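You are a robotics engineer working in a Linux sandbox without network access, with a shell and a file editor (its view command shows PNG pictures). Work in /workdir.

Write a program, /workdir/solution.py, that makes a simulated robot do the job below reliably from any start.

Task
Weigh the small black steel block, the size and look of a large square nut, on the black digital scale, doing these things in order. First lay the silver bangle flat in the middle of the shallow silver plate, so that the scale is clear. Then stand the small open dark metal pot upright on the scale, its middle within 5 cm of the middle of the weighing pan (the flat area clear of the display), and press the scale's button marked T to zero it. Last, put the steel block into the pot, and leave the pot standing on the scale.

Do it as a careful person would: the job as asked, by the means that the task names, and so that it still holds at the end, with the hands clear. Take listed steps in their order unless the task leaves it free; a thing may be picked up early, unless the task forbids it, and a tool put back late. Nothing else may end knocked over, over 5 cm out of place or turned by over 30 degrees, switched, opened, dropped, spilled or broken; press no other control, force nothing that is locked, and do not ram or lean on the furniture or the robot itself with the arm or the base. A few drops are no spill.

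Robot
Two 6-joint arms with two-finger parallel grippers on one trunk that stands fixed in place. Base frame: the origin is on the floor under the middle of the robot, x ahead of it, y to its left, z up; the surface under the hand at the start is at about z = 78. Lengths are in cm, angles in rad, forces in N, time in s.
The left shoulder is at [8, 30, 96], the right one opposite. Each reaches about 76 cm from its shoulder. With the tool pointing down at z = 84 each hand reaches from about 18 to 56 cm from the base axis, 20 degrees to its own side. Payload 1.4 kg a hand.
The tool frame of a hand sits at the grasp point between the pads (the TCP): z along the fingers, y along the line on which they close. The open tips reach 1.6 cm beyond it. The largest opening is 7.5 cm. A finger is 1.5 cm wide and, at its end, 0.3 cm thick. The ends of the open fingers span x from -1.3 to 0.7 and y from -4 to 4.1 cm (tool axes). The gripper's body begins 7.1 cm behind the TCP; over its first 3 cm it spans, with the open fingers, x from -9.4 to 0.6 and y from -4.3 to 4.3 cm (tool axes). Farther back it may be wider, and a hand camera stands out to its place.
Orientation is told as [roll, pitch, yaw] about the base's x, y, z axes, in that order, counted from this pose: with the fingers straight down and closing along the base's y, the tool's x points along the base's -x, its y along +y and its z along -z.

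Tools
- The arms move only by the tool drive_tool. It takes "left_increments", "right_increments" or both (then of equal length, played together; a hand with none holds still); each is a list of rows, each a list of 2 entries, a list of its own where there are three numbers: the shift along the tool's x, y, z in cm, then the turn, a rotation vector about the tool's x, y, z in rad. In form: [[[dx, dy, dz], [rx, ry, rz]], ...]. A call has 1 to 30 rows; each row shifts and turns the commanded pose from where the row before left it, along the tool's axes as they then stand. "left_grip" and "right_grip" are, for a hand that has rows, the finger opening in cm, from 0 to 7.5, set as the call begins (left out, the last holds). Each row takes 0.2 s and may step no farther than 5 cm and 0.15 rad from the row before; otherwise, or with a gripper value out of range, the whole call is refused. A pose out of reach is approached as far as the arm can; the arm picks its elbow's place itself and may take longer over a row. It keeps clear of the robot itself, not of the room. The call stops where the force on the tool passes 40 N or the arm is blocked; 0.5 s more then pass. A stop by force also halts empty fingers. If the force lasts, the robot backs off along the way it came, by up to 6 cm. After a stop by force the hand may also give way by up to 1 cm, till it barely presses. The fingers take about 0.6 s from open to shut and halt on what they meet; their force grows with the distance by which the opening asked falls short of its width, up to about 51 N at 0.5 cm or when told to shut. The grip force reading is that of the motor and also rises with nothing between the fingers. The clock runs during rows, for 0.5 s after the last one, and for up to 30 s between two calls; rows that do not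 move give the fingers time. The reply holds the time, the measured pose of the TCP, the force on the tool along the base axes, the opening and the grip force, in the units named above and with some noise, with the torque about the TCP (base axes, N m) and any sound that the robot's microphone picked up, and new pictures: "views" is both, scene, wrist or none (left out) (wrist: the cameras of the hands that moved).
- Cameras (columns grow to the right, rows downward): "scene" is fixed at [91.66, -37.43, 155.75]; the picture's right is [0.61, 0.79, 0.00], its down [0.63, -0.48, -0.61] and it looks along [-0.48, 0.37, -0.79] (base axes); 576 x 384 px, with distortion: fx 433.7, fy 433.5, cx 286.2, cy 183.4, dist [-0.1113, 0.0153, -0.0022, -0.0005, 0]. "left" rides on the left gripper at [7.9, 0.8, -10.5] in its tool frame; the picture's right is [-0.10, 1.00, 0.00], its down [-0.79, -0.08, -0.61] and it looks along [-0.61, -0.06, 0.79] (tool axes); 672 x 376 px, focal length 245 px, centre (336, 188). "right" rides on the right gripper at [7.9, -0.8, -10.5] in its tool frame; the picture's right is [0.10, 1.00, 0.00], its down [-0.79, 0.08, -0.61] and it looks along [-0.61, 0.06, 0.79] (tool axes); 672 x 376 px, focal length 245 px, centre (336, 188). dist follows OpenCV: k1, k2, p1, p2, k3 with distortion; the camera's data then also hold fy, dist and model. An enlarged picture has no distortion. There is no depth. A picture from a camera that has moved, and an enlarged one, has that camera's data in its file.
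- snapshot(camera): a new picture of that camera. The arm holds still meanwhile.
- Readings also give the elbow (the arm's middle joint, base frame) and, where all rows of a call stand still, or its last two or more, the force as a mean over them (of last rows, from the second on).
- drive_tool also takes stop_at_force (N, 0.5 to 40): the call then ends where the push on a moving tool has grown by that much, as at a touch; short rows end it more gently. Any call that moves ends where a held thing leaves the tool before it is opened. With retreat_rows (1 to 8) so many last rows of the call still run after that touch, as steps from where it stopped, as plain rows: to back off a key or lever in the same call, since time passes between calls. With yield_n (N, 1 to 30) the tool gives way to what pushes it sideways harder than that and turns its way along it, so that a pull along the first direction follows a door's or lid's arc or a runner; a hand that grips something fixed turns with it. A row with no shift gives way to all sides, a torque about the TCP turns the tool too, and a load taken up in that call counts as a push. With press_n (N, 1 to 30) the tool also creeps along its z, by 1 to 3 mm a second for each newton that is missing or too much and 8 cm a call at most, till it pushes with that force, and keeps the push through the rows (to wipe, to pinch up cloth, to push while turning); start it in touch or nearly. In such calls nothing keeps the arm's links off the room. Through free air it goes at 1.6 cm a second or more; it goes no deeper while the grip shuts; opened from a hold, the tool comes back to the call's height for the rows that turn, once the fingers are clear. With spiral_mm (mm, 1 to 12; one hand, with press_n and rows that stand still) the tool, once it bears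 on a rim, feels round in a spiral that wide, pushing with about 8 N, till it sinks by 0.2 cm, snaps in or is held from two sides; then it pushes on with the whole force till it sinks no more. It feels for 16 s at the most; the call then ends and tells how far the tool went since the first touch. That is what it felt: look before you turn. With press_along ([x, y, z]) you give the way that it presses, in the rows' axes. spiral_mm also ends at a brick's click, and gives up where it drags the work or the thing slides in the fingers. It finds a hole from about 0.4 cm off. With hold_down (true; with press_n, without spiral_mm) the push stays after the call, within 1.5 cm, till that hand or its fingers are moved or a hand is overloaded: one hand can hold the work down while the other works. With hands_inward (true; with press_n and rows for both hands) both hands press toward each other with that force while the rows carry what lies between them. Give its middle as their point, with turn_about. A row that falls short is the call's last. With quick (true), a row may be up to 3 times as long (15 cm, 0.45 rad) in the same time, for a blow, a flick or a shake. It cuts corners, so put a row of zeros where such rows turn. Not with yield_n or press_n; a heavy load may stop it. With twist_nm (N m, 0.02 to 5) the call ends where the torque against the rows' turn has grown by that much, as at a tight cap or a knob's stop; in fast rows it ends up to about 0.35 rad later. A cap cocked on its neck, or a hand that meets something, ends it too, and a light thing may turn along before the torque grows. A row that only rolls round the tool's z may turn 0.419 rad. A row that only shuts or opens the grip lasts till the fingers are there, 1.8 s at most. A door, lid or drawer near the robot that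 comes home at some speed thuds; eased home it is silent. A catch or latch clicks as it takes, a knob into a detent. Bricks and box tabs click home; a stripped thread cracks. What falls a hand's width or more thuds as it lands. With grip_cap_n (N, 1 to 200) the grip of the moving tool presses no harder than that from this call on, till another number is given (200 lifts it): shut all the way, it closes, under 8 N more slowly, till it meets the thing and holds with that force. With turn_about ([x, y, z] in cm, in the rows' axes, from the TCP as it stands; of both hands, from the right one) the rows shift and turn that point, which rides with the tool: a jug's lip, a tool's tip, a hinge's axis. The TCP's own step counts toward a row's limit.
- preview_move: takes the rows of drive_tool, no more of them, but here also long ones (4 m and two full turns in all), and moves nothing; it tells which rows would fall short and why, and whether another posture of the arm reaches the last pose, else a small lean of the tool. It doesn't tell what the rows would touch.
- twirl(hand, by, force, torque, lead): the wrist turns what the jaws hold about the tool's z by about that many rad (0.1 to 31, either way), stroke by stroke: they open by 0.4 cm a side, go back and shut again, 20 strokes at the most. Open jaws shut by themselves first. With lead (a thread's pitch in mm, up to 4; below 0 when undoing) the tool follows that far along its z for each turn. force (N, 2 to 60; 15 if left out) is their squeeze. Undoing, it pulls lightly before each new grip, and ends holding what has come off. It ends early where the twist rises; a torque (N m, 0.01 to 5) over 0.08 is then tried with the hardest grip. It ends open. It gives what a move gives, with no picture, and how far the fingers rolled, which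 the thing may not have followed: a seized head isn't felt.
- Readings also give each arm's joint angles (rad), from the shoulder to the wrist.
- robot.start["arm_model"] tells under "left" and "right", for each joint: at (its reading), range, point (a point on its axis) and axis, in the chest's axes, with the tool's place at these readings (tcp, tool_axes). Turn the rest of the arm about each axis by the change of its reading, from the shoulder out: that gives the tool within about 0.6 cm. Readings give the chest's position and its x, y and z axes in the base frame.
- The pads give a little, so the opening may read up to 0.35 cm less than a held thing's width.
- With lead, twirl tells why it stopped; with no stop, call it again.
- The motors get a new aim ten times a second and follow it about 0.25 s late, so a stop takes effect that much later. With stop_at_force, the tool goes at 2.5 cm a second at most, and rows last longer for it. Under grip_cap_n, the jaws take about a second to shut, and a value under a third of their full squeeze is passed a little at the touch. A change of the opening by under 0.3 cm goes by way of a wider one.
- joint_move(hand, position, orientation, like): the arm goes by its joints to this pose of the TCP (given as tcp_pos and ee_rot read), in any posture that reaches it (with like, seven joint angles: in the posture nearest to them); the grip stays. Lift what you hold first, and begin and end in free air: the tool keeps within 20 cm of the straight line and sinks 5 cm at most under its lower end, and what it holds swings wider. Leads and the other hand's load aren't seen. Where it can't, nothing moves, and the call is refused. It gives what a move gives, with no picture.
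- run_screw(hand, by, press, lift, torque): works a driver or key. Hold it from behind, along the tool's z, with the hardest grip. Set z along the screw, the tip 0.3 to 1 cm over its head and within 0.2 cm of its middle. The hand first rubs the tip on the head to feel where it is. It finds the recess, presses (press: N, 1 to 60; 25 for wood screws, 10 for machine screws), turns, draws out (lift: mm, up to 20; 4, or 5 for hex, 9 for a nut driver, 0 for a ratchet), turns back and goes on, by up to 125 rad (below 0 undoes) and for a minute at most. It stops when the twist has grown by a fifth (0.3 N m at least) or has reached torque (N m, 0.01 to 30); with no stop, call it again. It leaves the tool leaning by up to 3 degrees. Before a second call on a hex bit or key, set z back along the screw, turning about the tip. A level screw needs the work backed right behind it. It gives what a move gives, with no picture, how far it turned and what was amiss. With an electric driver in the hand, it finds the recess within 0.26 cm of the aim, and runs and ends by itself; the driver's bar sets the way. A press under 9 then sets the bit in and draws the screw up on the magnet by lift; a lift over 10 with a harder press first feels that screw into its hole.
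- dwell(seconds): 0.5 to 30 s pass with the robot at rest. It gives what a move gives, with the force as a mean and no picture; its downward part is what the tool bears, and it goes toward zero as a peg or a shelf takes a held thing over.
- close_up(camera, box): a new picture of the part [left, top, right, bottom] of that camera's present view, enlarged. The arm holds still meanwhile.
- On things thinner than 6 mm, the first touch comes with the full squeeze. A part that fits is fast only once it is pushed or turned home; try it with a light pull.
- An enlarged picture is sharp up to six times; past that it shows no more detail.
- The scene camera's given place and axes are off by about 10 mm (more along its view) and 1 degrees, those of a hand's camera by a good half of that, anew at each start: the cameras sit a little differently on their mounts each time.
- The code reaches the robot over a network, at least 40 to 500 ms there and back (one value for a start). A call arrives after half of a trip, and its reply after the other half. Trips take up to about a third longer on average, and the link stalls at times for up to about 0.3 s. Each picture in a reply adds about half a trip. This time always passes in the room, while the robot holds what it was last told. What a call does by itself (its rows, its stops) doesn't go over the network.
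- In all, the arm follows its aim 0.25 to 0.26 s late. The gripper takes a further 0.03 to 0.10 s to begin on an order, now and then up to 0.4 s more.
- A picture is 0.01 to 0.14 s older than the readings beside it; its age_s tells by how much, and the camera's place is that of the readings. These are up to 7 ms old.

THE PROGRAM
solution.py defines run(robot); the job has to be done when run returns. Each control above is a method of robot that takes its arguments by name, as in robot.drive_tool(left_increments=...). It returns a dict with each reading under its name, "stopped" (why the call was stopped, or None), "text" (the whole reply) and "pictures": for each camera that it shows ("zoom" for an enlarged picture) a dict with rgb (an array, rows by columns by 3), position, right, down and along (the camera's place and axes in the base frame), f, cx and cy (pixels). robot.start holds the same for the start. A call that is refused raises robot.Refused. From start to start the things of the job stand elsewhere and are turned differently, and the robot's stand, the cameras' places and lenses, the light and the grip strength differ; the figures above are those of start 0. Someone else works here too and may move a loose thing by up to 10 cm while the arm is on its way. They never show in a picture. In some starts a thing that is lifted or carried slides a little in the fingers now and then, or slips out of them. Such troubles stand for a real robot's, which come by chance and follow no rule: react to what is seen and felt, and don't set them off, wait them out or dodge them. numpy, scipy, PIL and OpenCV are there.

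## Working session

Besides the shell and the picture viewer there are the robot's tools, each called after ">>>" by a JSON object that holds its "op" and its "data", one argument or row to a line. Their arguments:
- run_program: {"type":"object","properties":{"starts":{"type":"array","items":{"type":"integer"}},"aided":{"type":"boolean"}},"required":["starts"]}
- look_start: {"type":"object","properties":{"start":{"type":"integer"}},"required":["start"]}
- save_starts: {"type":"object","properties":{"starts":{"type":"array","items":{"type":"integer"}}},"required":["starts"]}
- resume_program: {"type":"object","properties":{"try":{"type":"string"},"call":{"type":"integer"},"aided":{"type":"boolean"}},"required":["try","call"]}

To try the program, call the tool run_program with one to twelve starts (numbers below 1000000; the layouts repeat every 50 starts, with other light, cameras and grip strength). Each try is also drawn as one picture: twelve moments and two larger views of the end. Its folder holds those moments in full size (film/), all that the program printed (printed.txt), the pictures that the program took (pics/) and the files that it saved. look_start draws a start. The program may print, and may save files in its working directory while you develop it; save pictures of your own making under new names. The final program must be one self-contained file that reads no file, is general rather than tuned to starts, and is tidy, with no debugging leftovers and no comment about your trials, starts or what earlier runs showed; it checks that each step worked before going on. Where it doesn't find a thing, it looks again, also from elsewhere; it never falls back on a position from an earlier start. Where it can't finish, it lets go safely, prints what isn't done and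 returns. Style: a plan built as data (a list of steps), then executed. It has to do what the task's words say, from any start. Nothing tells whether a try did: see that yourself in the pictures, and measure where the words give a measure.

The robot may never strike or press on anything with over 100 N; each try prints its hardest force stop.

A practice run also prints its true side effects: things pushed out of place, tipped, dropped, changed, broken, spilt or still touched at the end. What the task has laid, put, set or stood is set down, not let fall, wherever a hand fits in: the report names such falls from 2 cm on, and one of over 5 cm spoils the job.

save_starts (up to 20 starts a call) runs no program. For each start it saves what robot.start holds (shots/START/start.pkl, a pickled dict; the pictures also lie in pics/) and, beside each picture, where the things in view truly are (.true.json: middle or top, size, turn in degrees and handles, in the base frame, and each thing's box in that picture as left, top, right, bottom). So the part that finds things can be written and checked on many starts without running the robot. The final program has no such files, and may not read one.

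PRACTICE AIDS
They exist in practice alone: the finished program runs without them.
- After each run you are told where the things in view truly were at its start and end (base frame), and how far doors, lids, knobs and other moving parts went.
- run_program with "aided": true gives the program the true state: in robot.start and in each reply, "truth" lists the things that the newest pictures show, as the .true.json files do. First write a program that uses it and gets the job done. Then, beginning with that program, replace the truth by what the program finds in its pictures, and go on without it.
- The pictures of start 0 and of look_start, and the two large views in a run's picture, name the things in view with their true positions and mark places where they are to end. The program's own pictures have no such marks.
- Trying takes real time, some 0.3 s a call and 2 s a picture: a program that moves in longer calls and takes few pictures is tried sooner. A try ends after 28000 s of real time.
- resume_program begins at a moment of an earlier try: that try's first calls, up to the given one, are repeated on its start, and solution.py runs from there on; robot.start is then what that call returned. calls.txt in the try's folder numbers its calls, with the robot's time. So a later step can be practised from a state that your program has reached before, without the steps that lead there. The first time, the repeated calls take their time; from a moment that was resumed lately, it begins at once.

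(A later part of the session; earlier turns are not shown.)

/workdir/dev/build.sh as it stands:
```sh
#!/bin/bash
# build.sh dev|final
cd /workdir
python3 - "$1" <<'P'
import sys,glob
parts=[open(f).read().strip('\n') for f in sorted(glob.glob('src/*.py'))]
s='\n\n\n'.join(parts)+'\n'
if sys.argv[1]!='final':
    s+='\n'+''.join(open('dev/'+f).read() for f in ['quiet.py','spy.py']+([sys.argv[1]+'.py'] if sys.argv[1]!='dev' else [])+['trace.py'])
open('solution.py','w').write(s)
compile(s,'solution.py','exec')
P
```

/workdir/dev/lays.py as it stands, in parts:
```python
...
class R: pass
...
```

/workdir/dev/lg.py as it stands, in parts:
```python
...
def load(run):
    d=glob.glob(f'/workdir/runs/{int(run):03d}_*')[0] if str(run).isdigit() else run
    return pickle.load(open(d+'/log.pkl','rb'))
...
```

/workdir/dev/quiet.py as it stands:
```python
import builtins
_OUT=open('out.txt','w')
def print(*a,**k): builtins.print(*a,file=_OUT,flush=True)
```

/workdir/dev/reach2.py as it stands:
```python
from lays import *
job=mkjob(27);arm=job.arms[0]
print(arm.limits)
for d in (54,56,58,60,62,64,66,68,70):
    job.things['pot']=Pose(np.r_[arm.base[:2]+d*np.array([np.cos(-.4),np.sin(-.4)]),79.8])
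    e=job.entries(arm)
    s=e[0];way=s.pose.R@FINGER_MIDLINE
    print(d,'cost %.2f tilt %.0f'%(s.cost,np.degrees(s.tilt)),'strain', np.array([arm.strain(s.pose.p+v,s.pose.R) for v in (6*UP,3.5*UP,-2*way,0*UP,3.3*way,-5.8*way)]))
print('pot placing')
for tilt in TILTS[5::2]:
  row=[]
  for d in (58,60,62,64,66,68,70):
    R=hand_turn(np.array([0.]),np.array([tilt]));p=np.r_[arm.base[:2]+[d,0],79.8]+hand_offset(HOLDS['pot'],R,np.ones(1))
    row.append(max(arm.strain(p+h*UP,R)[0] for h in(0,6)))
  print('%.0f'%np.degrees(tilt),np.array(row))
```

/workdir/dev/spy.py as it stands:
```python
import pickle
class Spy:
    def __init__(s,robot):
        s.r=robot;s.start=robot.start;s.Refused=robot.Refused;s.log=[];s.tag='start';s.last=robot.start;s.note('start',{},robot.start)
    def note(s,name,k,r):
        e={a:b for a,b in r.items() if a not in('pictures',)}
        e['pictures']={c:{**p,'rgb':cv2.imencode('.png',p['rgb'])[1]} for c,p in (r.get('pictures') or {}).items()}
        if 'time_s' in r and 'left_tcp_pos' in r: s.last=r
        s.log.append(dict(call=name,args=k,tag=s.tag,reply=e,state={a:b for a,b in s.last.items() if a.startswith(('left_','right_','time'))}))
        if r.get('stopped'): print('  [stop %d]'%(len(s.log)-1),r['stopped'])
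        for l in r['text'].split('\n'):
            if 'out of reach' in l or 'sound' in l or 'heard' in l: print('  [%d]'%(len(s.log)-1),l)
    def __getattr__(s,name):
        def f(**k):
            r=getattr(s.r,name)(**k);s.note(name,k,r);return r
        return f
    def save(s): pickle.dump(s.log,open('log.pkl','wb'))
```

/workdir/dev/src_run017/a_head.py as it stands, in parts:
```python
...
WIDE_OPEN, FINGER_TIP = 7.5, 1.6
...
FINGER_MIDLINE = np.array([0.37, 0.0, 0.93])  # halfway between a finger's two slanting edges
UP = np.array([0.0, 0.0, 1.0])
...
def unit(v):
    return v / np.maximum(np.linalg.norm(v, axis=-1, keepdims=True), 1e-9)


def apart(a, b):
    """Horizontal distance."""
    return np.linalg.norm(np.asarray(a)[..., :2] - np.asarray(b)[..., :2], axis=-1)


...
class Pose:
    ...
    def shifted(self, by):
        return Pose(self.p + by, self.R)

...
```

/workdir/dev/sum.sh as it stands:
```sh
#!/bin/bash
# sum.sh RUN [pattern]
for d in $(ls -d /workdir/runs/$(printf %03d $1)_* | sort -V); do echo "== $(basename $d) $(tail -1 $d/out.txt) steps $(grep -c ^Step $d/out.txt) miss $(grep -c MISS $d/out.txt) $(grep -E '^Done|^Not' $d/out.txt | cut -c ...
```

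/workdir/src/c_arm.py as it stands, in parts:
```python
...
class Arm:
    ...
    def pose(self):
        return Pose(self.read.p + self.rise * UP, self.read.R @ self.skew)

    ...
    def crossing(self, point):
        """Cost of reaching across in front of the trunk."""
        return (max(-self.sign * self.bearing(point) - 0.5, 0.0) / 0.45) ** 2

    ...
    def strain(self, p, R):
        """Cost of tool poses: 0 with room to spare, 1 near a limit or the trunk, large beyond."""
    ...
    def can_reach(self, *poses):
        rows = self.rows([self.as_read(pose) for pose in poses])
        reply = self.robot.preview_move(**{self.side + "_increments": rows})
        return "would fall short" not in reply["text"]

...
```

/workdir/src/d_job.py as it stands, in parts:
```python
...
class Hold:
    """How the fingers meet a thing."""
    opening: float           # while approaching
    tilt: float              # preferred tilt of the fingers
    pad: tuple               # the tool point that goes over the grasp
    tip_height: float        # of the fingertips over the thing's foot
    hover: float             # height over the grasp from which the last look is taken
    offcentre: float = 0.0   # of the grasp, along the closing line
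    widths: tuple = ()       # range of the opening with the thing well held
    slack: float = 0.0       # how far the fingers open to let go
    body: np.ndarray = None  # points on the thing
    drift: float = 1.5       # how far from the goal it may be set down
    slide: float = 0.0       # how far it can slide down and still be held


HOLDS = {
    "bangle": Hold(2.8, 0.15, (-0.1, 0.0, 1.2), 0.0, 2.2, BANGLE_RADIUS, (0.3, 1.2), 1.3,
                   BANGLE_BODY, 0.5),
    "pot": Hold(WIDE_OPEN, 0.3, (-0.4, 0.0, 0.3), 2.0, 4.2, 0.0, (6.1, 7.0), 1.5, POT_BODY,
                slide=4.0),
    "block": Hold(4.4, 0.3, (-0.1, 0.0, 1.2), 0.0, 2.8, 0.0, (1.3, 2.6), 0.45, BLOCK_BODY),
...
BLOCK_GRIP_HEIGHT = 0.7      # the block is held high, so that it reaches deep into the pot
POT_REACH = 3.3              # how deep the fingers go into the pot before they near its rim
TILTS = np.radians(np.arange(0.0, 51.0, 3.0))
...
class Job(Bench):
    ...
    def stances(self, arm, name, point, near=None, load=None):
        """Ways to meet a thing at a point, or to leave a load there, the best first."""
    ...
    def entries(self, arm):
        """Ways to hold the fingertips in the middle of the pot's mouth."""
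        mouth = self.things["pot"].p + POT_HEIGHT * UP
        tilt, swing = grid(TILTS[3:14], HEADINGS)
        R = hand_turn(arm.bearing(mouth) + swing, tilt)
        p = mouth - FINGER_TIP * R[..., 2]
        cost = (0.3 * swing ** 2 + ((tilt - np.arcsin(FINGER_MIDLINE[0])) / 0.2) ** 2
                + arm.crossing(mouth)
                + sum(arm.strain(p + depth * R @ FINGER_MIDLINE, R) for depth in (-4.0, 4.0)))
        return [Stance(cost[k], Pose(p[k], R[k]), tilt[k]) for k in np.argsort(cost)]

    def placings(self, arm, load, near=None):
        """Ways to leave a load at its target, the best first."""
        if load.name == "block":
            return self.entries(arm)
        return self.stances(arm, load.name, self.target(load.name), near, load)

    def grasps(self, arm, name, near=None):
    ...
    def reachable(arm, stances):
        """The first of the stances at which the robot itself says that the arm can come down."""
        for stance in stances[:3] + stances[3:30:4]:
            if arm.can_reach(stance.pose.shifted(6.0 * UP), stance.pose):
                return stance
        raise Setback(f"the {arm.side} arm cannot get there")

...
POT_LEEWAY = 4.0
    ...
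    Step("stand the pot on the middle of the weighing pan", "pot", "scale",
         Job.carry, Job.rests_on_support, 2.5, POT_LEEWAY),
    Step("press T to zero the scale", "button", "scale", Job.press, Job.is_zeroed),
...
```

```bash
cd /workdir && python3 - <<'E'
import re
p='src/d_job.py';s=open(p).read()
s=s.replace('''    slide: float = 0.0       # how far it can slide down and still be held
''','''    slide: float = 0.0       # how far it can slide down and still be held
    stand_off: float = 0.0   # how far short of a target beyond easy reach it is set down
''')
s=s.replace('''                slide=4.0),''','''                slide=4.0, stand_off=2.0),''')
s=s.replace('''POT_REACH = 3.3              # how deep''','''EASY_REACH = 60.5            # from an arm's base
POT_REACH = 3.3              # how deep''')
s=s.replace('''        p = mouth - FINGER_TIP * R[..., 2]
        cost = (0.3 * swing ** 2 + ((tilt - np.arcsin(FINGER_MIDLINE[0])) / 0.2) ** 2
                + arm.crossing(mouth)
                + sum(arm.strain(p + depth * R @ FINGER_MIDLINE, R) for depth in (-4.0, 4.0)))
''','''        p, way = mouth - FINGER_TIP * R[..., 2], R @ FINGER_MIDLINE
        cost = (0.3 * swing ** 2 + ((tilt - np.arcsin(FINGER_MIDLINE[0])) / 0.2) ** 2
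                + arm.crossing(mouth) + sum(arm.strain(p + 4.0 * d, R) for d in (UP, way, -way)))
''')
s=s.replace('''        """Ways to leave a load at its target, the best first."""
        if load.name == "block":
            return self.entries(arm)
        return self.stances(arm, load.name, self.target(load.name), near, load)
''','''        """Ways to leave a load at its target, the best first. Both arms may need to get there."""
        if load.name == "block":
            return self.entries(arm)
        target = self.target(load.name)
        beyond = max(apart(target, each.base) for each in self.arms) - EASY_REACH
        short = np.clip(beyond, 0.0, HOLDS[load.name].stand_off) * unit(target * [1, 1, 0])
        return self.stances(arm, load.name, target - short, near, load)
''')
s=s.replace("arm.can_reach(stance.pose.shifted(6.0 * UP), stance.pose)","arm.can_reach(stance.pose.shifted(4.5 * UP), stance.pose)")
s=s.replace("Job.carry, Job.rests_on_support, 2.5, POT_LEEWAY","Job.carry, Job.rests_on_support, 3.2, POT_LEEWAY")
open(p,'w').write(s)
E
python3 dev/reach2.py | head -17; dev/build.sh dev
```

```text
[[-2.58  3.02]
 [-1.54  2.06]
 [ 0.    0.  ]
 [ 0.03  3.05]
 [-1.54  1.54]
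 [ 0.03  3.11]
 [-2.06  2.06]]
54 cost 0.04 tilt 24 strain [0.18 0.   0.   0.   0.   0.08]
56 cost 0.30 tilt 27 strain [0.43 0.04 0.   0.   0.   0.14]
58 cost 0.87 tilt 30 strain [0.8  0.2  0.   0.   0.   0.22]
60 cost 1.57 tilt 36 strain [0.22 0.   0.   0.   0.   0.  ]
62 cost 2.42 tilt 39 strain [0.51 0.09 0.   0.   0.   0.  ]
64 cost 11.36 tilt 39 strain [15.02  5.87  0.55  0.61  0.88  0.58]
66 cost 70.70 tilt 39 strain [37.72 28.19 16.17 17.43 21.48 16.22]
68 cost 142.52 tilt 39 strain [62.24 52.35 39.56 41.16 45.83 39.09]
70 cost 219.92 tilt 39 strain [88.57 78.34 64.82 66.75 72.07 63.79]
pot placing
```

>>> {"op": "run_program", "data": {
  "starts": [277,227,101,111,103,175,116,109,174,205,207,200],
  "aided": true
}}

```text
start 277: the program ran to its end; ended at 435 s after 325 calls; force stops 0; side effects: none; picture: runs/022_start277/film.png
truly, at the start (base frame, cm): silver bangle middle [61.7, 5.0, 80.1], turned -90.0 degrees; silver plate top [62.8, 27.0, 78.5], turned -10.0 degrees; punch pot middle [64.1, -21.5, 80.7], turned -108.0 degrees; scale pan top [61.7, 5.0, 79.8], turned -90.0 degrees; scale tare button middle [51.3, -0.5, 79.9], slid to -0.0 (shut 0.0, open 0.2); steel die block middle [44.9, 29.3, 78.8], turned -94.0 degrees; scale middle [59.9, 5.0, 78.9], turned -90.0 degrees; middle left upper drawer middle [42.7, -7.5, 63.7], slid to 0.0 (shut 0.0, open 34.0)
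truly, at the end (base frame, cm): silver bangle middle [62.8, 27.1, 78.8], turned -50.0 degrees; silver plate top [62.8, 27.0, 78.5], turned -10.0 degrees; punch pot middle [59.8, 5.7, 82.5], turned -83.0 degrees; scale pan top [61.7, 5.0, 79.8], turned -90.0 degrees; scale tare button middle [51.3, -0.5, 79.9], slid to -0.0 (shut 0.0, open 0.2); steel die block middle [61.2, 5.2, 81.0], turned -108.0 degrees
truly, parts that move: scale tare button slides from 0 (shut) to 2 (open) mm: -0 at the start, -0 to 2 on the way, -0 at the end; middle left upper drawer slides from 0 (shut) to 340 (open) mm: 0 at the start, 0 to 0 on the way, 0 at the end; far left upper drawer slides from 0 (shut) to 340 (open) mm: 0 at the start, 0 to 0 on the way, 0 at the end; middle left lower drawer slides from 0 (shut) to 340 (open) mm: 0 at the start, 0 to 0 on the way, 0 at the end; far left lower drawer slides from 0 (shut) to 340 (open) mm: 0 at the start, 0 to 0 on the way, 0 at the end

start 227: the program ran to its end; ended at 447 s after 293 calls; force stops 0; side effects: none; picture: runs/022_start227/film.png
truly, at the start (base frame, cm): silver bangle middle [61.7, 5.0, 80.1], turned -90.0 degrees; silver plate top [62.8, 27.0, 78.5], turned -10.0 degrees; punch pot middle [64.1, -21.5, 80.7], turned -108.0 degrees; scale pan top [61.7, 5.0, 79.8], turned -90.0 degrees; scale tare button middle [51.3, -0.5, 79.9], slid to -0.0 (shut 0.0, open 0.2); steel die block middle [44.9, 29.3, 78.8], turned -94.0 degrees; scale middle [59.9, 5.0, 78.9], turned -90.0 degrees; middle left upper drawer middle [42.7, -7.5, 63.7], slid to 0.0 (shut 0.0, open 34.0); silver offering plate middle [62.8, 27.0, 78.8], turned -10.0 degrees
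truly, at the end (base frame, cm): silver bangle middle [62.6, 27.1, 78.8], turned -51.0 degrees; silver plate top [62.7, 27.0, 78.5], turned -10.0 degrees; punch pot middle [59.9, 5.4, 82.5], turned -83.0 degrees; scale pan top [61.7, 5.0, 79.8], turned -90.0 degrees; scale tare button middle [51.3, -0.5, 79.9], slid to -0.0 (shut 0.0, open 0.2); steel die block middle [61.5, 4.8, 81.0], turned -111.0 degrees
truly, parts that move: scale tare button slides from 0 (shut) to 2 (open) mm: -0 at the start, -0 to 2 on the way, -0 at the end; middle left upper drawer slides from 0 (shut) to 340 (open) mm: 0 at the start, 0 to 0 on the way, 0 at the end; far left upper drawer slides from 0 (shut) to 340 (open) mm: 0 at the start, 0 to 0 on the way, 0 at the end; middle left lower drawer slides from 0 (shut) to 340 (open) mm: 0 at the start, 0 to 0 on the way, 0 at the end; far left lower drawer slides from 0 (shut) to 340 (open) mm: 0 at the start, 0 to 0 on the way, 0 at the end

start 101: the program ran to its end; ended at 412 s after 277 calls; force stops 0; side effects: none; picture: runs/022_start101/film.png
truly, at the start (base frame, cm): silver bangle middle [58.7, 0.0, 80.1], turned -90.0 degrees; silver plate top [66.2, 26.5, 78.5], turned -174.0 degrees; punch pot middle [60.9, -27.6, 80.7], turned -164.0 degrees; scale pan top [58.7, 0.0, 79.8], turned -90.0 degrees; scale tare button middle [48.3, -5.5, 79.9], slid to -0.0 (shut 0.0, open 0.2); steel die block middle [45.1, 24.7, 78.8], turned -41.0 degrees; scale middle [56.9, 0.0, 78.9], turned -90.0 degrees; middle left upper drawer middle [42.7, -12.5, 63.7], slid to 0.0 (shut 0.0, open 34.0)
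truly, at the end (base frame, cm): silver bangle middle [66.8, 26.6, 78.8], turned -52.0 degrees; silver plate top [66.2, 26.5, 78.5], turned -174.0 degrees; punch pot middle [58.5, 0.8, 82.5], turned -130.0 degrees; scale pan top [58.7, 0.0, 79.8], turned -90.0 degrees; scale tare button middle [48.3, -5.5, 79.9], slid to -0.0 (shut 0.0, open 0.2); steel die block middle [59.4, 0.1, 81.0], turned -15.0 degrees
truly, parts that move: scale tare button slides from 0 (shut) to 2 (open) mm: -0 at the start, -0 to 2 on the way, -0 at the end; middle left upper drawer slides from 0 (shut) to 340 (open) mm: 0 at the start, 0 to 0 on the way, 0 at the end; far left upper drawer slides from 0 (shut) to 340 (open) mm: 0 at the start, 0 to 0 on the way, 0 at the end; middle left lower drawer slides from 0 (shut) to 340 (open) mm: 0 at the start, 0 to 0 on the way, 0 at the end; far left lower drawer slides from 0 (shut) to 340 (open) mm: 0 at the start, 0 to 0 on the way, 0 at the end

start 111: the program ran to its end; ended at 345 s after 262 calls; force stops 0; side effects: none; picture: runs/022_start111/film.png
truly, at the start (base frame, cm): silver bangle middle [54.8, 0.0, 80.1], turned -90.0 degrees; silver plate top [61.1, 19.3, 78.5], turned -101.0 degrees; punch pot middle [68.5, -15.6, 80.7], turned 80.0 degrees; scale pan top [54.8, 0.0, 79.8], turned -90.0 degrees; scale tare button middle [44.4, -5.5, 79.9], slid to -0.0 (shut 0.0, open 0.2); steel die block middle [44.5, 27.1, 78.8], turned 138.0 degrees; scale middle [53.0, 0.0, 78.9], turned -90.0 degrees; silver offering plate middle [61.1, 19.3, 78.8], turned -101.0 degrees; middle left upper drawer middle [42.7, -12.5, 63.7], slid to 0.0 (shut 0.0, open 34.0)
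truly, at the end (base frame, cm): silver bangle middle [61.3, 19.3, 78.8], turned -88.0 degrees; silver plate top [61.1, 19.3, 78.5], turned -101.0 degrees; punch pot middle [55.0, 0.7, 82.5], turned 99.0 degrees; scale pan top [54.8, 0.0, 79.8], turned -90.0 degrees; scale tare button middle [44.4, -5.5, 79.9], slid to -0.0 (shut 0.0, open 0.2); steel die block middle [56.1, 0.1, 81.0], turned 147.0 degrees
truly, parts that move: scale tare button slides from 0 (shut) to 2 (open) mm: -0 at the start, -0 to 2 on the way, -0 at the end; middle left upper drawer slides from 0 (shut) to 340 (open) mm: 0 at the start, 0 to 0 on the way, 0 at the end; far left upper drawer slides from 0 (shut) to 340 (open) mm: 0 at the start, 0 to 0 on the way, 0 at the end; middle left lower drawer slides from 0 (shut) to 340 (open) mm: 0 at the start, 0 to 0 on the way, 0 at the end; far left lower drawer slides from 0 (shut) to 340 (open) mm: 0 at the start, 0 to 0 on the way, 0 at the end

start 103: the program ran to its end; ended at 377 s after 249 calls; force stops 0; side effects: none; picture: runs/022_start103/film.png
truly, at the start (base frame, cm): silver bangle middle [48.8, -20.1, 80.1], turned -90.0 degrees; silver plate top [66.6, 3.2, 78.5], turned -54.0 degrees; punch pot middle [45.4, -42.3, 80.7], turned 129.0 degrees; scale pan top [48.8, -20.1, 79.8], turned -90.0 degrees; scale tare button middle [38.4, -25.6, 79.9], slid to -0.0 (shut 0.0, open 0.2); steel die block middle [27.7, -10.1, 78.8], turned -158.0 degrees; scale middle [47.0, -20.1, 78.9], turned -90.0 degrees; middle left upper drawer middle [42.7, -17.5, 63.7], slid to 0.0 (shut 0.0, open 34.0)
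truly, at the end (base frame, cm): silver bangle middle [67.3, 3.0, 78.8], turned -76.0 degrees; silver plate top [66.6, 3.2, 78.5], turned -54.0 degrees; punch pot middle [46.9, -19.2, 82.5], turned 165.0 degrees; scale pan top [48.8, -20.1, 79.8], turned -90.0 degrees; scale tare button middle [38.4, -25.6, 79.9], slid to -0.0 (shut 0.0, open 0.2); steel die block middle [47.3, -19.2, 81.0], turned -169.0 degrees; scale middle [47.0, -20.1, 78.9], turned -90.0 degrees
truly, parts that move: scale tare button slides from 0 (shut) to 2 (open) mm: -0 at the start, -0 to 2 on the way, -0 at the end; middle left upper drawer slides from 0 (shut) to 340 (open) mm: 0 at the start, 0 to 0 on the way, 0 at the end; far left upper drawer slides from 0 (shut) to 340 (open) mm: 0 at the start, 0 to 0 on the way, 0 at the end; middle left lower drawer slides from 0 (shut) to 340 (open) mm: 0 at the start, 0 to 0 on the way, 0 at the end

start 175: the program ran to its end; ended at 431 s after 267 calls; force stops 0; side effects: none; picture: runs/022_start175/film.png
truly, at the start (base frame, cm): silver bangle middle [59.6, 5.0, 80.1], turned -90.0 degrees; silver plate top [61.9, 30.6, 78.5], turned -112.0 degrees; punch pot middle [57.9, -12.7, 80.7], turned 147.0 degrees; scale pan top [59.6, 5.0, 79.8], turned -90.0 degrees; scale tare button middle [49.2, -0.5, 79.9], slid to -0.0 (shut 0.0, open 0.2); steel die block middle [43.1, 31.6, 78.8], turned -62.0 degrees; scale middle [57.8, 5.0, 78.9], turned -90.0 degrees; middle left upper drawer middle [42.7, -7.5, 63.7], slid to 0.0 (shut 0.0, open 34.0); silver offering plate middle [61.9, 30.6, 78.8], turned -112.0 degrees
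truly, at the end (base frame, cm): silver bangle middle [62.4, 30.7, 78.8], turned -48.0 degrees; silver plate top [61.9, 30.6, 78.5], turned -112.0 degrees; punch pot middle [58.0, 5.5, 82.5], turned 147.0 degrees; scale pan top [59.6, 5.0, 79.8], turned -90.0 degrees; scale tare button middle [49.2, -0.5, 79.9], slid to -0.0 (shut 0.0, open 0.2); steel die block middle [59.0, 4.7, 81.0], turned -32.0 degrees
truly, parts that move: scale tare button slides from 0 (shut) to 2 (open) mm: -0 at the start, -0 to 2 on the way, -0 at the end; middle left upper drawer slides from 0 (shut) to 340 (open) mm: 0 at the start, 0 to 0 on the way, 0 at the end; far left upper drawer slides from 0 (shut) to 340 (open) mm: 0 at the start, 0 to 0 on the way, 0 at the end; middle left lower drawer slides from 0 (shut) to 340 (open) mm: 0 at the start, 0 to 0 on the way, 0 at the end; far left lower drawer slides from 0 (shut) to 340 (open) mm: 0 at the start, 0 to 0 on the way, 0 at the end

start 116: the program ran to its end; ended at 408 s after 280 calls; force stops 0; side effects: none; picture: runs/022_start116/film.png
truly, at the start (base frame, cm): silver bangle middle [57.5, -5.0, 80.1], turned -90.0 degrees; silver plate top [49.6, 22.8, 78.5], turned 109.0 degrees; punch pot middle [61.8, -23.7, 80.7], turned -120.0 degrees; scale pan top [57.5, -5.0, 79.8], turned -90.0 degrees; scale tare button middle [47.1, -10.5, 79.9], slid to -0.0 (shut 0.0, open 0.2); steel die block middle [55.9, 7.1, 78.8], turned 97.0 degrees; silver offering plate middle [49.6, 22.8, 78.8], turned 109.0 degrees; scale middle [55.7, -5.0, 78.9], turned -90.0 degrees; middle left upper drawer middle [42.7, -17.5, 63.7], slid to 0.0 (shut 0.0, open 34.0)
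truly, at the end (base frame, cm): silver bangle middle [49.6, 23.1, 78.8], turned -87.0 degrees; silver plate top [49.6, 23.1, 78.5], turned 109.0 degrees; punch pot middle [55.7, -4.4, 82.5], turned -95.0 degrees; scale pan top [57.5, -5.0, 79.8], turned -90.0 degrees; scale tare button middle [47.1, -10.5, 79.9], slid to -0.0 (shut 0.0, open 0.2); steel die block middle [56.8, -5.3, 81.0], turned 56.0 degrees; silver offering plate middle [49.6, 23.1, 78.8], turned 109.0 degrees
truly, parts that move: scale tare button slides from 0 (shut) to 2 (open) mm: -0 at the start, -0 to 2 on the way, -0 at the end; middle left upper drawer slides from 0 (shut) to 340 (open) mm: 0 at the start, 0 to 0 on the way, 0 at the end; far left upper drawer slides from 0 (shut) to 340 (open) mm: 0 at the start, 0 to 0 on the way, 0 at the end; middle left lower drawer slides from 0 (shut) to 340 (open) mm: 0 at the start, 0 to 0 on the way, 0 at the end; far left lower drawer slides from 0 (shut) to 340 (open) mm: 0 at the start, 0 to 0 on the way, 0 at the end

start 109: the program ran to its end; ended at 404 s after 296 calls; force stops 0; side effects: none; picture: runs/022_start109/film.png
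truly, at the start (base frame, cm): silver bangle middle [55.2, -10.0, 80.1], turned -90.0 degrees; silver plate top [54.6, 21.9, 78.5], turned -173.0 degrees; punch pot middle [53.7, -28.1, 80.7], turned 87.0 degrees; scale pan top [55.2, -10.0, 79.8], turned -90.0 degrees; scale tare button middle [44.8, -15.5, 79.9], slid to -0.0 (shut 0.0, open 0.2); steel die block middle [44.2, 9.4, 78.8], turned 85.0 degrees; scale middle [53.4, -10.0, 78.9], turned -90.0 degrees; silver offering plate middle [54.6, 21.9, 78.8], turned -173.0 degrees
truly, at the end (base frame, cm): silver bangle middle [54.5, 22.2, 78.8], turned -72.0 degrees; silver plate top [54.6, 21.9, 78.5], turned -173.0 degrees; punch pot middle [53.2, -9.7, 82.5], turned 108.0 degrees; scale pan top [55.2, -10.0, 79.8], turned -90.0 degrees; scale tare button middle [44.8, -15.5, 79.9], slid to -0.0 (shut 0.0, open 0.2); steel die block middle [53.3, -9.7, 81.0], turned 20.0 degrees; silver offering plate middle [54.6, 21.9, 78.8], turned -173.0 degrees
truly, parts that move: scale tare button slides from 0 (shut) to 2 (open) mm: -0 at the start, -0 to 2 on the way, -0 at the end; middle left upper drawer slides from 0 (shut) to 340 (open) mm: 0 at the start, 0 to 0 on the way, 0 at the end; far left upper drawer slides from 0 (shut) to 340 (open) mm: 0 at the start, 0 to 0 on the way, 0 at the end; middle left lower drawer slides from 0 (shut) to 340 (open) mm: 0 at the start, 0 to 0 on the way, 0 at the end; far left lower drawer slides from 0 (shut) to 340 (open) mm: 0 at the start, 0 to 0 on the way, 0 at the end

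start 174: the program ran to its end; ended at 438 s after 255 calls; force stops 0; side effects: none; picture: runs/022_start174/film.png
truly, at the start (base frame, cm): silver bangle middle [43.8, -4.3, 80.1], turned -90.0 degrees; silver plate top [44.3, 18.1, 78.5], turned -171.0 degrees; punch pot middle [44.0, -26.3, 80.7], turned 143.0 degrees; scale pan top [43.8, -4.3, 79.8], turned -90.0 degrees; scale tare button middle [33.4, -9.8, 79.9], slid to -0.0 (shut 0.0, open 0.2); steel die block middle [22.8, 20.2, 78.8], turned 53.0 degrees; silver offering plate middle [44.3, 18.1, 78.8], turned -171.0 degrees; scale middle [42.0, -4.3, 78.9], turned -90.0 degrees
truly, at the end (base frame, cm): silver bangle middle [44.5, 18.2, 78.8], turned -67.0 degrees; silver plate top [44.3, 18.1, 78.5], turned -171.0 degrees; punch pot middle [43.8, -3.7, 82.5], turned 175.0 degrees; scale pan top [43.8, -4.3, 79.8], turned -90.0 degrees; scale tare button middle [33.4, -9.8, 79.9], slid to -0.0 (shut 0.0, open 0.2); steel die block middle [43.6, -3.4, 81.0], turned -46.0 degrees; silver offering plate middle [44.3, 18.1, 78.8], turned -171.0 degrees; scale middle [42.0, -4.3, 78.9], turned -90.0 degrees
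truly, parts that move: scale tare button slides from 0 (shut) to 2 (open) mm: -0 at the start, -0 to 2 on the way, -0 at the end; far left upper drawer slides from 0 (shut) to 340 (open) mm: 0 at the start, 0 to 0 on the way, 0 at the end; far left lower drawer slides from 0 (shut) to 340 (open) mm: 0 at the start, 0 to 0 on the way, 0 at the end

start 205: the program ran to its end; ended at 374 s after 257 calls; force stops 0; side effects: none; picture: runs/022_start205/film.png
truly, at the start (base frame, cm): silver bangle middle [31.5, 0.0, 80.1], turned -90.0 degrees; silver plate top [42.0, 32.6, 78.5], turned -13.0 degrees; punch pot middle [42.5, -18.1, 80.7], turned 141.0 degrees; scale pan top [31.5, 0.0, 79.8], turned -90.0 degrees; scale tare button middle [21.1, -5.5, 79.9], slid to -0.0 (shut 0.0, open 0.2); steel die block middle [20.8, 17.6, 78.8], turned -97.0 degrees; scale middle [29.7, 0.0, 78.9], turned -90.0 degrees; silver offering plate middle [42.0, 32.6, 78.8], turned -13.0 degrees; middle left upper drawer middle [37.7, -12.5, 63.7], slid to 0.0 (shut 0.0, open 34.0)
truly, at the end (base frame, cm): silver bangle middle [42.1, 32.6, 78.8], turned -33.0 degrees; silver plate top [42.0, 32.6, 78.5], turned -13.0 degrees; punch pot middle [31.6, 0.7, 82.5], turned 180.0 degrees; scale pan top [31.5, 0.0, 79.8], turned -90.0 degrees; scale tare button middle [21.1, -5.5, 79.9], slid to -0.0 (shut 0.0, open 0.2); steel die block middle [32.0, 0.3, 81.0], turned -136.0 degrees; silver offering plate middle [42.0, 32.6, 78.8], turned -13.0 degrees; scale middle [29.7, 0.0, 78.9], turned -90.0 degrees
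truly, parts that move: scale tare button slides from 0 (shut) to 2 (open) mm: -0 at the start, -0 to 2 on the way, -0 at the end; middle left upper drawer slides from 0 (shut) to 340 (open) mm: 0 at the start, 0 to 0 on the way, 0 at the end; far left upper drawer slides from 0 (shut) to 340 (open) mm: 0 at the start, 0 to 0 on the way, 0 at the end; far left lower drawer slides from 0 (shut) to 340 (open) mm: 0 at the start, 0 to 0 on the way, 0 at the end

start 207: the program ran to its end; ended at 408 s after 253 calls; force stops 0; side effects: none; picture: runs/022_start207/film.png
truly, at the start (base frame, cm): silver bangle middle [40.2, 5.0, 80.1], turned -90.0 degrees; silver plate top [45.7, 36.8, 78.5], turned -64.0 degrees; punch pot middle [43.9, -13.7, 80.7], turned -51.0 degrees; scale pan top [40.2, 5.0, 79.8], turned -90.0 degrees; scale tare button middle [29.8, -0.5, 79.9], slid to -0.0 (shut 0.0, open 0.2); steel die block middle [33.2, 16.9, 78.8], turned -2.0 degrees; scale middle [38.4, 5.0, 78.9], turned -90.0 degrees; silver offering plate middle [45.7, 36.8, 78.8], turned -64.0 degrees; middle left upper drawer middle [42.7, -7.5, 63.7], slid to 0.0 (shut 0.0, open 34.0)
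truly, at the end (base frame, cm): silver bangle middle [45.8, 36.9, 78.8], turned -43.0 degrees; silver plate top [45.7, 36.8, 78.5], turned -64.0 degrees; punch pot middle [40.2, 5.7, 82.5], turned -31.0 degrees; scale pan top [40.2, 5.0, 79.8], turned -90.0 degrees; scale tare button middle [29.8, -0.5, 79.9], slid to -0.0 (shut 0.0, open 0.2); steel die block middle [40.5, 5.5, 81.0], turned -35.0 degrees; silver offering plate middle [45.7, 36.8, 78.8], turned -64.0 degrees; scale middle [38.4, 5.0, 78.9], turned -90.0 degrees
truly, parts that move: scale tare button slides from 0 (shut) to 2 (open) mm: -0 at the start, -0 to 2 on the way, -0 at the end; middle left upper drawer slides from 0 (shut) to 340 (open) mm: 0 at the start, 0 to 0 on the way, 0 at the end; far left upper drawer slides from 0 (shut) to 340 (open) mm: 0 at the start, 0 to 0 on the way, 0 at the end; middle left lower drawer slides from 0 (shut) to 340 (open) mm: 0 at the start, 0 to 0 on the way, 0 at the end; far left lower drawer slides from 0 (shut) to 340 (open) mm: 0 at the start, 0 to 0 on the way, 0 at the end

start 200: the program ran to its end; ended at 356 s after 262 calls; force stops 0; side effects: none; picture: runs/022_start200/film.png
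truly, at the start (base frame, cm): silver bangle middle [48.8, -6.6, 80.1], turned -90.0 degrees; silver plate top [64.3, 19.6, 78.5], turned -101.0 degrees; punch pot middle [59.2, -29.6, 80.7], turned -70.0 degrees; scale pan top [48.8, -6.6, 79.8], turned -90.0 degrees; scale tare button middle [38.4, -12.1, 79.9], slid to -0.0 (shut 0.0, open 0.2); steel die block middle [41.1, 20.7, 78.8], turned 106.0 degrees; scale middle [47.0, -6.6, 78.9], turned -90.0 degrees; middle left upper drawer middle [42.7, -12.5, 63.7], slid to 0.0 (shut 0.0, open 34.0)
truly, at the end (base frame, cm): silver bangle middle [64.8, 19.4, 78.8], turned -72.0 degrees; silver plate top [64.2, 19.4, 78.5], turned -101.0 degrees; punch pot middle [49.1, -5.9, 82.5], turned -45.0 degrees; scale pan top [48.8, -6.6, 79.8], turned -90.0 degrees; scale tare button middle [38.4, -12.1, 79.9], slid to -0.0 (shut 0.0, open 0.2); steel die block middle [50.2, -6.7, 81.0], turned 141.0 degrees; scale middle [47.0, -6.6, 78.9], turned -90.0 degrees; far left upper drawer middle [42.7, 44.5, 63.7], slid to 0.0 (shut 0.0, open 34.0)
truly, parts that move: scale tare button slides from 0 (shut) to 2 (open) mm: -0 at the start, -0 to 2 on the way, -0 at the end; middle left upper drawer slides from 0 (shut) to 340 (open) mm: 0 at the start, 0 to 0 on the way, 0 at the end; far left upper drawer slides from 0 (shut) to 340 (open) mm: 0 at the start, 0 to 0 on the way, 0 at the end; middle left lower drawer slides from 0 (shut) to 340 (open) mm: 0 at the start, 0 to 0 on the way, 0 at the end
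```

```bash
cd /workdir && dev/sum.sh 22 "RAISED|true .*tilt [1-9]" 8; cp -r src dev/src_run022
```

```text
== 022_start101 calls 278 time 409.1 steps 4 miss 0 Done: the block is in the pot on the zeroed scale.
== 022_start103 calls 250 time 373.3 steps 4 miss 0 Done: the block is in the pot on the zeroed scale.
== 022_start109 calls 297 time 401.8 steps 4 miss 10 Done: the block is in the pot on the zeroed scale.
== 022_start111 calls 263 time 343.1 steps 4 miss 0 Done: the block is in the pot on the zeroed scale.
== 022_start116 calls 281 time 405.5 steps 4 miss 1 Done: the block is in the pot on the zeroed scale.
== 022_start174 calls 256 time 433.5 steps 4 miss 1 Done: the block is in the pot on the zeroed scale.
== 022_start175 calls 268 time 427.3 steps 4 miss 1 Done: the block is in the pot on the zeroed scale.
== 022_start200 calls 263 time 353.6 steps 4 miss 1 Done: the block is in the pot on the zeroed scale.
== 022_start205 calls 258 time 371.2 steps 4 miss 3 Done: the block is in the pot on the zeroed scale.
== 022_start207 calls 254 time 404.5 steps 4 miss 2 Done: the block is in the pot on the zeroed scale.
== 022_start227 calls 294 time 444.2 steps 4 miss 0 Done: the block is in the pot on the zeroed scale.
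== 022_start277 calls 326 time 433.1 steps 4 miss 0 Done: the block is in the pot on the zeroed scale.
```

```bash
cd /workdir && grep -n -B2 -A1 MISS runs/022_start109/out.txt | cut -c1-140 | head -70; grep -h MISS runs/022_start{205,207,116,174,175,200}/out.txt | cut -c1-140
```

```text
8-  [10] zoom   bangle m0.89 v1.00 n0.30 err [-0.76  0.61  0.12]   
9-  [11] scene  block  m0.68 v1.00 n0.56 err [1.03 0.96 0.  ]   
10:  [12] zoom   block  m0.52 v1.00 n0.51 err [-0.58  0.67  0.  ]   MISS
11:  [13] zoom   block  m0.42 v1.00 n0.32 err [-2.92 -5.59  0.  ]   MISS
12:  [14] zoom   block  m0.50 v1.00 n0.44 err [-2.99  4.3   0.  ]   MISS
13:  [15] scene  block  m0.67 v1.00 n0.53 err [1.03 0.95 0.  ]   MISS
14-  mount left [  7.74   1.23 -10.87] calls 3
--
30-  [100] zoom   pot    m0.84 v1.00 n0.44 err [-0.24 -1.07  0.05]   
31-  [101] zoom   bangle m0.84 v1.00 n0.00 err [-0.24 -0.47  0.12]   
32:  [102] zoom   block  m0.51 v1.00 n0.51 err [ 1.41 -0.52  0.  ]   MISS
33:  [103] scene  block  m0.67 v1.00 n0.53 err [ 1.62 -0.52  0.  ]   MISS
34:  [104] zoom   block  m0.52 v1.00 n0.50 err [-0.01 -0.8   0.  ]   MISS
35:  [105] zoom   block  m0.29 v0.59 n0.27 err [ 12.18 -41.26   0.  ]   MISS
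36-  [108] left   block  m0.95 v1.00 n0.54 err [-0.41 -0.5   0.  ] lift 0.03 slant [-0.  0.]  
--
56-  [182] zoom   pot    m0.82 v1.00 n0.36 err [-0.23 -1.    0.05]   
57-  [183] zoom   bangle m0.85 v1.00 n0.00 err [-0.07 -0.47  0.12]   
58:  [184] zoom   block  m0.63 v1.00 n0.51 err [ 0.32 -0.52  0.  ]   MISS
59-Step: press T to zero the scale
--
68-  [214] zoom   pot    m0.81 v1.00 n0.35 err [-0.32 -1.03  0.05]   
69-  [215] zoom   bangle m0.84 v1.00 n0.00 err [-0.17 -0.48  0.12]   
70:  [216] zoom   block  m0.54 v1.00 n0.53 err [ 1.5 -0.5  0. ]   MISS
71-Step: put the steel block into the pot
  [190] left   block  m0.50 v1.00 n0.44 err [-0.52 -0.84  0.  ] lift -0.00 slant [ 0. -0.]  MISS
  [190] left   block  m0.55 v1.00 n0.37 err [-0.52 -0.83  0.  ] lift -0.00 slant [-0. -0.]  MISS
  [211] left   block  m0.33 v1.00 n0.21 err [ 1.2  -1.16  0.  ] lift -0.01 slant [-0.  0.]  MISS
  [162] right  scale  m0.54 v0.30 n0.35 err [ 0.01 -0.01  0.  ] lift -0.18 slant [ 0.2 -1.3]  MISS
  [162] right  scale  m0.55 v0.31 n0.25 err [0.08 0.06 0.  ] lift -0.27 slant [ 0.3 -0.6]  MISS
  [88] zoom   block  m0.61 v1.00 n0.48 err [-0.35 -1.89  0.  ]   MISS
  [219] left   block  m0.54 v1.00 n0.53 err [0.63 0.19 0.  ] lift -0.02 slant [0. 0.]  MISS
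  [88] right  pot    m0.24 v0.92 n0.23 err [7.21 3.98 0.05] lift 0.90 slant [-0.8 -0.6]  MISS
  [86] right  pot    m0.26 v1.00 n0.22 err [ 4.52 -9.79  0.05] lift 1.00 slant [-0. -1.]  MISS
```

```bash
cd /workdir && grep -h aloft runs/022_*/out.txt | awk '{print $NF}' | sort -n | head -12 | tr '\n' ' '; echo; grep -h aloft runs/022_start277/out.txt | cut -c1-120 | head -20; grep -c aloft runs/022_*/out.txt | tr '\n' ' '
```

```text
1.0 1.0 1.0 1.2 1.2 1.2 1.2 1.3 1.5 1.5 1.5 1.5 
  [149] aloft raised 0.00  believed-true [0.16 0.24 0.16] true gap 1.2 
  [151] aloft raised 0.00  believed-true [-0.02  0.34  0.17] true gap 2.0 
  [153] aloft raised 0.00  believed-true [-0.05  0.33  0.14] true gap 2.8 
  [155] aloft raised 0.00  believed-true [-0.06  0.41  0.13] true gap 3.0 
  [157] aloft raised 0.00  believed-true [-0.13  0.47  0.12] true gap 3.7 
  [159] aloft raised 0.00  believed-true [-0.08  0.58  0.26] true gap 1.7 
  [161] aloft raised 0.00  believed-true [-0.21  0.58  0.26] true gap 1.8 
  [163] aloft raised 0.00  believed-true [-0.27  0.59  0.3 ] true gap 2.2 
  [165] aloft raised 0.00  believed-true [-0.23  0.59  0.28] true gap 2.2 
runs/022_start101/out.txt:9 runs/022_start103/out.txt:8 runs/022_start109/out.txt:7 runs/022_start111/out.txt:7 runs/022_start116/out.txt:7 runs/022_start174/out.txt:8 runs/022_start175/out.txt:8 runs/022_start200/out.txt:6 runs/022_start205/out.txt:7 runs/022_start207/out.txt:6 runs/022_start227/out.txt:9 runs/022_start277/out.txt:9 
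```

```bash
cd /workdir && dev/build.sh exp6
```

```text
(no output)
```

>>> {"op": "run_program", "data": {
  "starts": [120,121,164,168,178,127],
  "aided": true
}}

```text
start 120: the program ran to its end; ended at 402 s after 259 calls; force stops 0; side effects: none; picture: runs/023_start120/film.png
truly, at the start (base frame, cm): silver bangle middle [43.8, 1.4, 80.1], turned -90.0 degrees; silver plate top [36.9, 30.7, 78.5], turned 87.0 degrees; punch pot middle [44.6, -18.5, 80.7], turned -106.0 degrees; scale pan top [43.8, 1.4, 79.8], turned -90.0 degrees; scale tare button middle [33.4, -4.1, 79.9], slid to -0.0 (shut 0.0, open 0.2); steel die block middle [22.5, 13.5, 78.8], turned -65.0 degrees; silver offering plate middle [36.9, 30.7, 78.8], turned 87.0 degrees; scale middle [42.0, 1.4, 78.9], turned -90.0 degrees; middle left upper drawer middle [37.7, -7.5, 63.7], slid to 0.0 (shut 0.0, open 34.0)
truly, at the end (base frame, cm): silver bangle middle [36.9, 30.7, 78.8], turned -48.0 degrees; silver plate top [36.9, 30.7, 78.5], turned 87.0 degrees; punch pot middle [43.8, 2.0, 82.5], turned -88.0 degrees; scale pan top [43.8, 1.4, 79.8], turned -90.0 degrees; scale tare button middle [33.4, -4.1, 79.9], slid to -0.0 (shut 0.0, open 0.2); steel die block middle [44.1, 1.8, 81.0], turned -37.0 degrees; silver offering plate middle [36.9, 30.7, 78.8], turned 87.0 degrees; scale middle [42.0, 1.4, 78.9], turned -90.0 degrees
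truly, parts that move: scale tare button slides from 0 (shut) to 2 (open) mm: -0 at the start, -0 to 2 on the way, -0 at the end; middle left upper drawer slides from 0 (shut) to 340 (open) mm: 0 at the start, 0 to 0 on the way, 0 at the end; far left upper drawer slides from 0 (shut) to 340 (open) mm: 0 at the start, 0 to 0 on the way, 0 at the end; far left lower drawer slides from 0 (shut) to 340 (open) mm: 0 at the start, 0 to 0 on the way, 0 at the end; middle left lower drawer slides from 0 (shut) to 340 (open) mm: 0 at the start, 0 to 0 on the way, 0 at the end

start 121: the program ran to its end; ended at 523 s after 322 calls; force stops 0; side effects: none; picture: runs/023_start121/film.png
truly, at the start (base frame, cm): silver bangle middle [42.1, 0.0, 80.1], turned -90.0 degrees; silver plate top [49.1, 22.6, 78.5], turned -112.0 degrees; punch pot middle [43.6, -21.9, 80.7], turned 173.0 degrees; scale pan top [42.1, 0.0, 79.8], turned -90.0 degrees; scale tare button middle [31.7, -5.5, 79.9], slid to -0.0 (shut 0.0, open 0.2); steel die block middle [31.0, 22.5, 78.8], turned -154.0 degrees; scale middle [40.3, 0.0, 78.9], turned -90.0 degrees; silver offering plate middle [49.1, 22.6, 78.8], turned -112.0 degrees; middle left upper drawer middle [42.7, -12.5, 63.7], slid to 0.0 (shut 0.0, open 34.0)
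truly, at the end (base frame, cm): silver bangle middle [49.2, 22.6, 78.8], turned -57.0 degrees; silver plate top [49.1, 22.6, 78.5], turned -112.0 degrees; punch pot middle [42.0, 0.1, 82.5], turned -149.0 degrees; scale pan top [42.1, 0.0, 79.8], turned -90.0 degrees; scale tare button middle [31.7, -5.5, 79.9], slid to -0.0 (shut 0.0, open 0.2); steel die block middle [42.5, -0.3, 81.0], turned 142.0 degrees; silver offering plate middle [49.1, 22.6, 78.8], turned -112.0 degrees; scale middle [40.3, 0.0, 78.9], turned -90.0 degrees
truly, parts that move: scale tare button slides from 0 (shut) to 2 (open) mm: -0 at the start, -0 to 2 on the way, -0 at the end; middle left upper drawer slides from 0 (shut) to 340 (open) mm: 0 at the start, 0 to 0 on the way, 0 at the end; far left upper drawer slides from 0 (shut) to 340 (open) mm: 0 at the start, 0 to 0 on the way, 0 at the end; middle left lower drawer slides from 0 (shut) to 340 (open) mm: 0 at the start, 0 to 0 on the way, 0 at the end; far left lower drawer slides from 0 (shut) to 340 (open) mm: 0 at the start, 0 to 0 on the way, 0 at the end

start 164: the program ran to its end; ended at 584 s after 411 calls; force stops 0; side effects: scale was pushed out of place; picture: runs/023_start164/film.png
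truly, at the start (base frame, cm): silver bangle middle [41.8, 0.0, 80.1], turned -90.0 degrees; silver plate top [44.5, 29.6, 78.5], turned -139.0 degrees; punch pot middle [42.6, -19.2, 80.7], turned 131.0 degrees; scale pan top [41.8, 0.0, 79.8], turned -90.0 degrees; scale tare button middle [31.4, -5.5, 79.9], slid to -0.0 (shut 0.0, open 0.2); steel die block middle [33.7, 12.1, 78.8], turned 65.0 degrees; scale middle [40.0, 0.0, 78.9], turned -90.0 degrees; silver offering plate middle [44.5, 29.6, 78.8], turned -139.0 degrees; middle left upper drawer middle [42.7, -12.5, 63.7], slid to 0.0 (shut 0.0, open 34.0)
truly, at the end (base frame, cm): silver bangle middle [44.5, 29.9, 78.8], turned -48.0 degrees; silver plate top [44.5, 29.8, 78.5], turned -139.0 degrees; punch pot middle [39.4, 10.3, 82.5], turned -158.0 degrees; scale pan top [39.6, 9.8, 79.8], turned -85.0 degrees; scale tare button middle [29.7, 3.5, 79.9], slid to -0.0 (shut 0.0, open 0.2); steel die block middle [39.7, 10.2, 81.0], turned 151.0 degrees; silver offering plate middle [44.5, 29.8, 78.8], turned -139.0 degrees; scale middle [37.8, 9.6, 78.9], turned -85.0 degrees
truly, parts that move: scale tare button slides from 0 (shut) to 2 (open) mm: -0 at the start, -0 to 2 on the way, -0 at the end; middle left upper drawer slides from 0 (shut) to 340 (open) mm: 0 at the start, 0 to 0 on the way, 0 at the end; far left upper drawer slides from 0 (shut) to 340 (open) mm: 0 at the start, 0 to 0 on the way, 0 at the end; middle left lower drawer slides from 0 (shut) to 340 (open) mm: 0 at the start, 0 to 0 on the way, 0 at the end; far left lower drawer slides from 0 (shut) to 340 (open) mm: 0 at the start, 0 to 0 on the way, 0 at the end

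start 168: the program ran to its end; ended at 488 s after 331 calls; force stops 0; side effects: none; picture: runs/023_start168/film.png
truly, at the start (base frame, cm): silver bangle middle [43.2, 0.0, 80.1], turned -90.0 degrees; silver plate top [53.1, 33.4, 78.5], turned -111.0 degrees; punch pot middle [58.9, -5.9, 80.7], turned -60.0 degrees; scale pan top [43.2, 0.0, 79.8], turned -90.0 degrees; scale tare button middle [32.8, -5.5, 79.9], slid to -0.0 (shut 0.0, open 0.2); steel die block middle [41.0, 15.1, 78.8], turned -179.0 degrees; scale middle [41.4, 0.0, 78.9], turned -90.0 degrees; silver offering plate middle [53.1, 33.4, 78.8], turned -111.0 degrees; middle left upper drawer middle [47.7, -12.5, 63.7], slid to 0.0 (shut 0.0, open 34.0)
truly, at the end (base frame, cm): silver bangle middle [53.3, 33.5, 78.8], turned -44.0 degrees; silver plate top [53.1, 33.5, 78.5], turned -111.0 degrees; punch pot middle [43.1, 1.1, 82.5], turned -56.0 degrees; scale pan top [43.0, 0.0, 79.8], turned -91.0 degrees; scale tare button middle [32.6, -5.3, 79.9], slid to -0.0 (shut 0.0, open 0.2); steel die block middle [43.3, 0.9, 81.0], turned 143.0 degrees; silver offering plate middle [53.1, 33.5, 78.8], turned -111.0 degrees; scale middle [41.2, 0.1, 78.9], turned -91.0 degrees
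truly, parts that move: scale tare button slides from 0 (shut) to 2 (open) mm: -0 at the start, -0 to 2 on the way, -0 at the end; middle left upper drawer slides from 0 (shut) to 340 (open) mm: 0 at the start, 0 to 0 on the way, 0 at the end; middle left lower drawer slides from 0 (shut) to 340 (open) mm: 0 at the start, 0 to 0 on the way, 0 at the end; far left upper drawer slides from 0 (shut) to 340 (open) mm: 0 at the start, 0 to 0 on the way, 0 at the end; far left lower drawer slides from 0 (shut) to 340 (open) mm: 0 at the start, 0 to 0 on the way, 0 at the end

start 178: the program ran to its end; ended at 491 s after 340 calls; force stops 0; side effects: none; picture: runs/023_start178/film.png
truly, at the start (base frame, cm): silver bangle middle [53.2, 0.0, 80.1], turned -90.0 degrees; silver plate top [56.4, 28.6, 78.5], turned 63.0 degrees; punch pot middle [48.4, -17.5, 80.7], turned 50.0 degrees; scale pan top [53.2, 0.0, 79.8], turned -90.0 degrees; scale tare button middle [42.8, -5.5, 79.9], slid to -0.0 (shut 0.0, open 0.2); steel die block middle [55.7, 11.6, 78.8], turned -18.0 degrees; scale middle [51.4, 0.0, 78.9], turned -90.0 degrees; middle left upper drawer middle [37.7, -12.5, 63.7], slid to 0.0 (shut 0.0, open 34.0); silver offering plate middle [56.4, 28.6, 78.8], turned 63.0 degrees
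truly, at the end (base frame, cm): silver bangle middle [56.3, 28.7, 78.8], turned -81.0 degrees; silver plate top [56.4, 28.6, 78.5], turned 63.0 degrees; punch pot middle [53.4, 1.0, 82.5], turned 59.0 degrees; scale pan top [53.2, 0.0, 79.8], turned -90.0 degrees; scale tare button middle [42.8, -5.5, 79.9], slid to -0.0 (shut 0.0, open 0.2); steel die block middle [54.0, 0.7, 81.0], turned 57.0 degrees; silver offering plate middle [56.4, 28.6, 78.8], turned 63.0 degrees
truly, parts that move: scale tare button slides from 0 (shut) to 2 (open) mm: -0 at the start, -0 to 2 on the way, -0 at the end; middle left upper drawer slides from 0 (shut) to 340 (open) mm: 0 at the start, 0 to 0 on the way, 0 at the end

start 127: the program ran to its end; ended at 495 s after 344 calls; force stops 0; side effects: none; picture: runs/023_start127/film.png
truly, at the start (base frame, cm): silver bangle middle [61.7, 5.0, 80.1], turned -90.0 degrees; silver plate top [62.8, 27.0, 78.5], turned -10.0 degrees; punch pot middle [64.1, -21.5, 80.7], turned -108.0 degrees; scale pan top [61.7, 5.0, 79.8], turned -90.0 degrees; scale tare button middle [51.3, -0.5, 79.9], slid to -0.0 (shut 0.0, open 0.2); steel die block middle [44.9, 29.3, 78.8], turned -94.0 degrees; scale middle [59.9, 5.0, 78.9], turned -90.0 degrees; silver offering plate middle [62.8, 27.0, 78.8], turned -10.0 degrees; middle left upper drawer middle [42.7, -7.5, 63.7], slid to 0.0 (shut 0.0, open 34.0)
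truly, at the end (base frame, cm): silver bangle middle [63.4, 26.9, 78.8], turned -51.0 degrees; silver plate top [62.8, 26.8, 78.5], turned -10.0 degrees; punch pot middle [61.3, 4.5, 82.5], turned -89.0 degrees; scale pan top [61.7, 5.0, 79.8], turned -90.0 degrees; scale tare button middle [51.3, -0.5, 79.9], slid to -0.0 (shut 0.0, open 0.2); steel die block middle [62.7, 3.9, 81.0], turned -110.0 degrees
truly, parts that move: scale tare button slides from 0 (shut) to 2 (open) mm: -0 at the start, -0 to 2 on the way, -0 at the end; middle left upper drawer slides from 0 (shut) to 340 (open) mm: 0 at the start, 0 to 0 on the way, 0 at the end; far left upper drawer slides from 0 (shut) to 340 (open) mm: 0 at the start, 0 to 0 on the way, 0 at the end; middle left lower drawer slides from 0 (shut) to 340 (open) mm: 0 at the start, 0 to 0 on the way, 0 at the end; far left lower drawer slides from 0 (shut) to 340 (open) mm: 0 at the start, 0 to 0 on the way, 0 at the end
```

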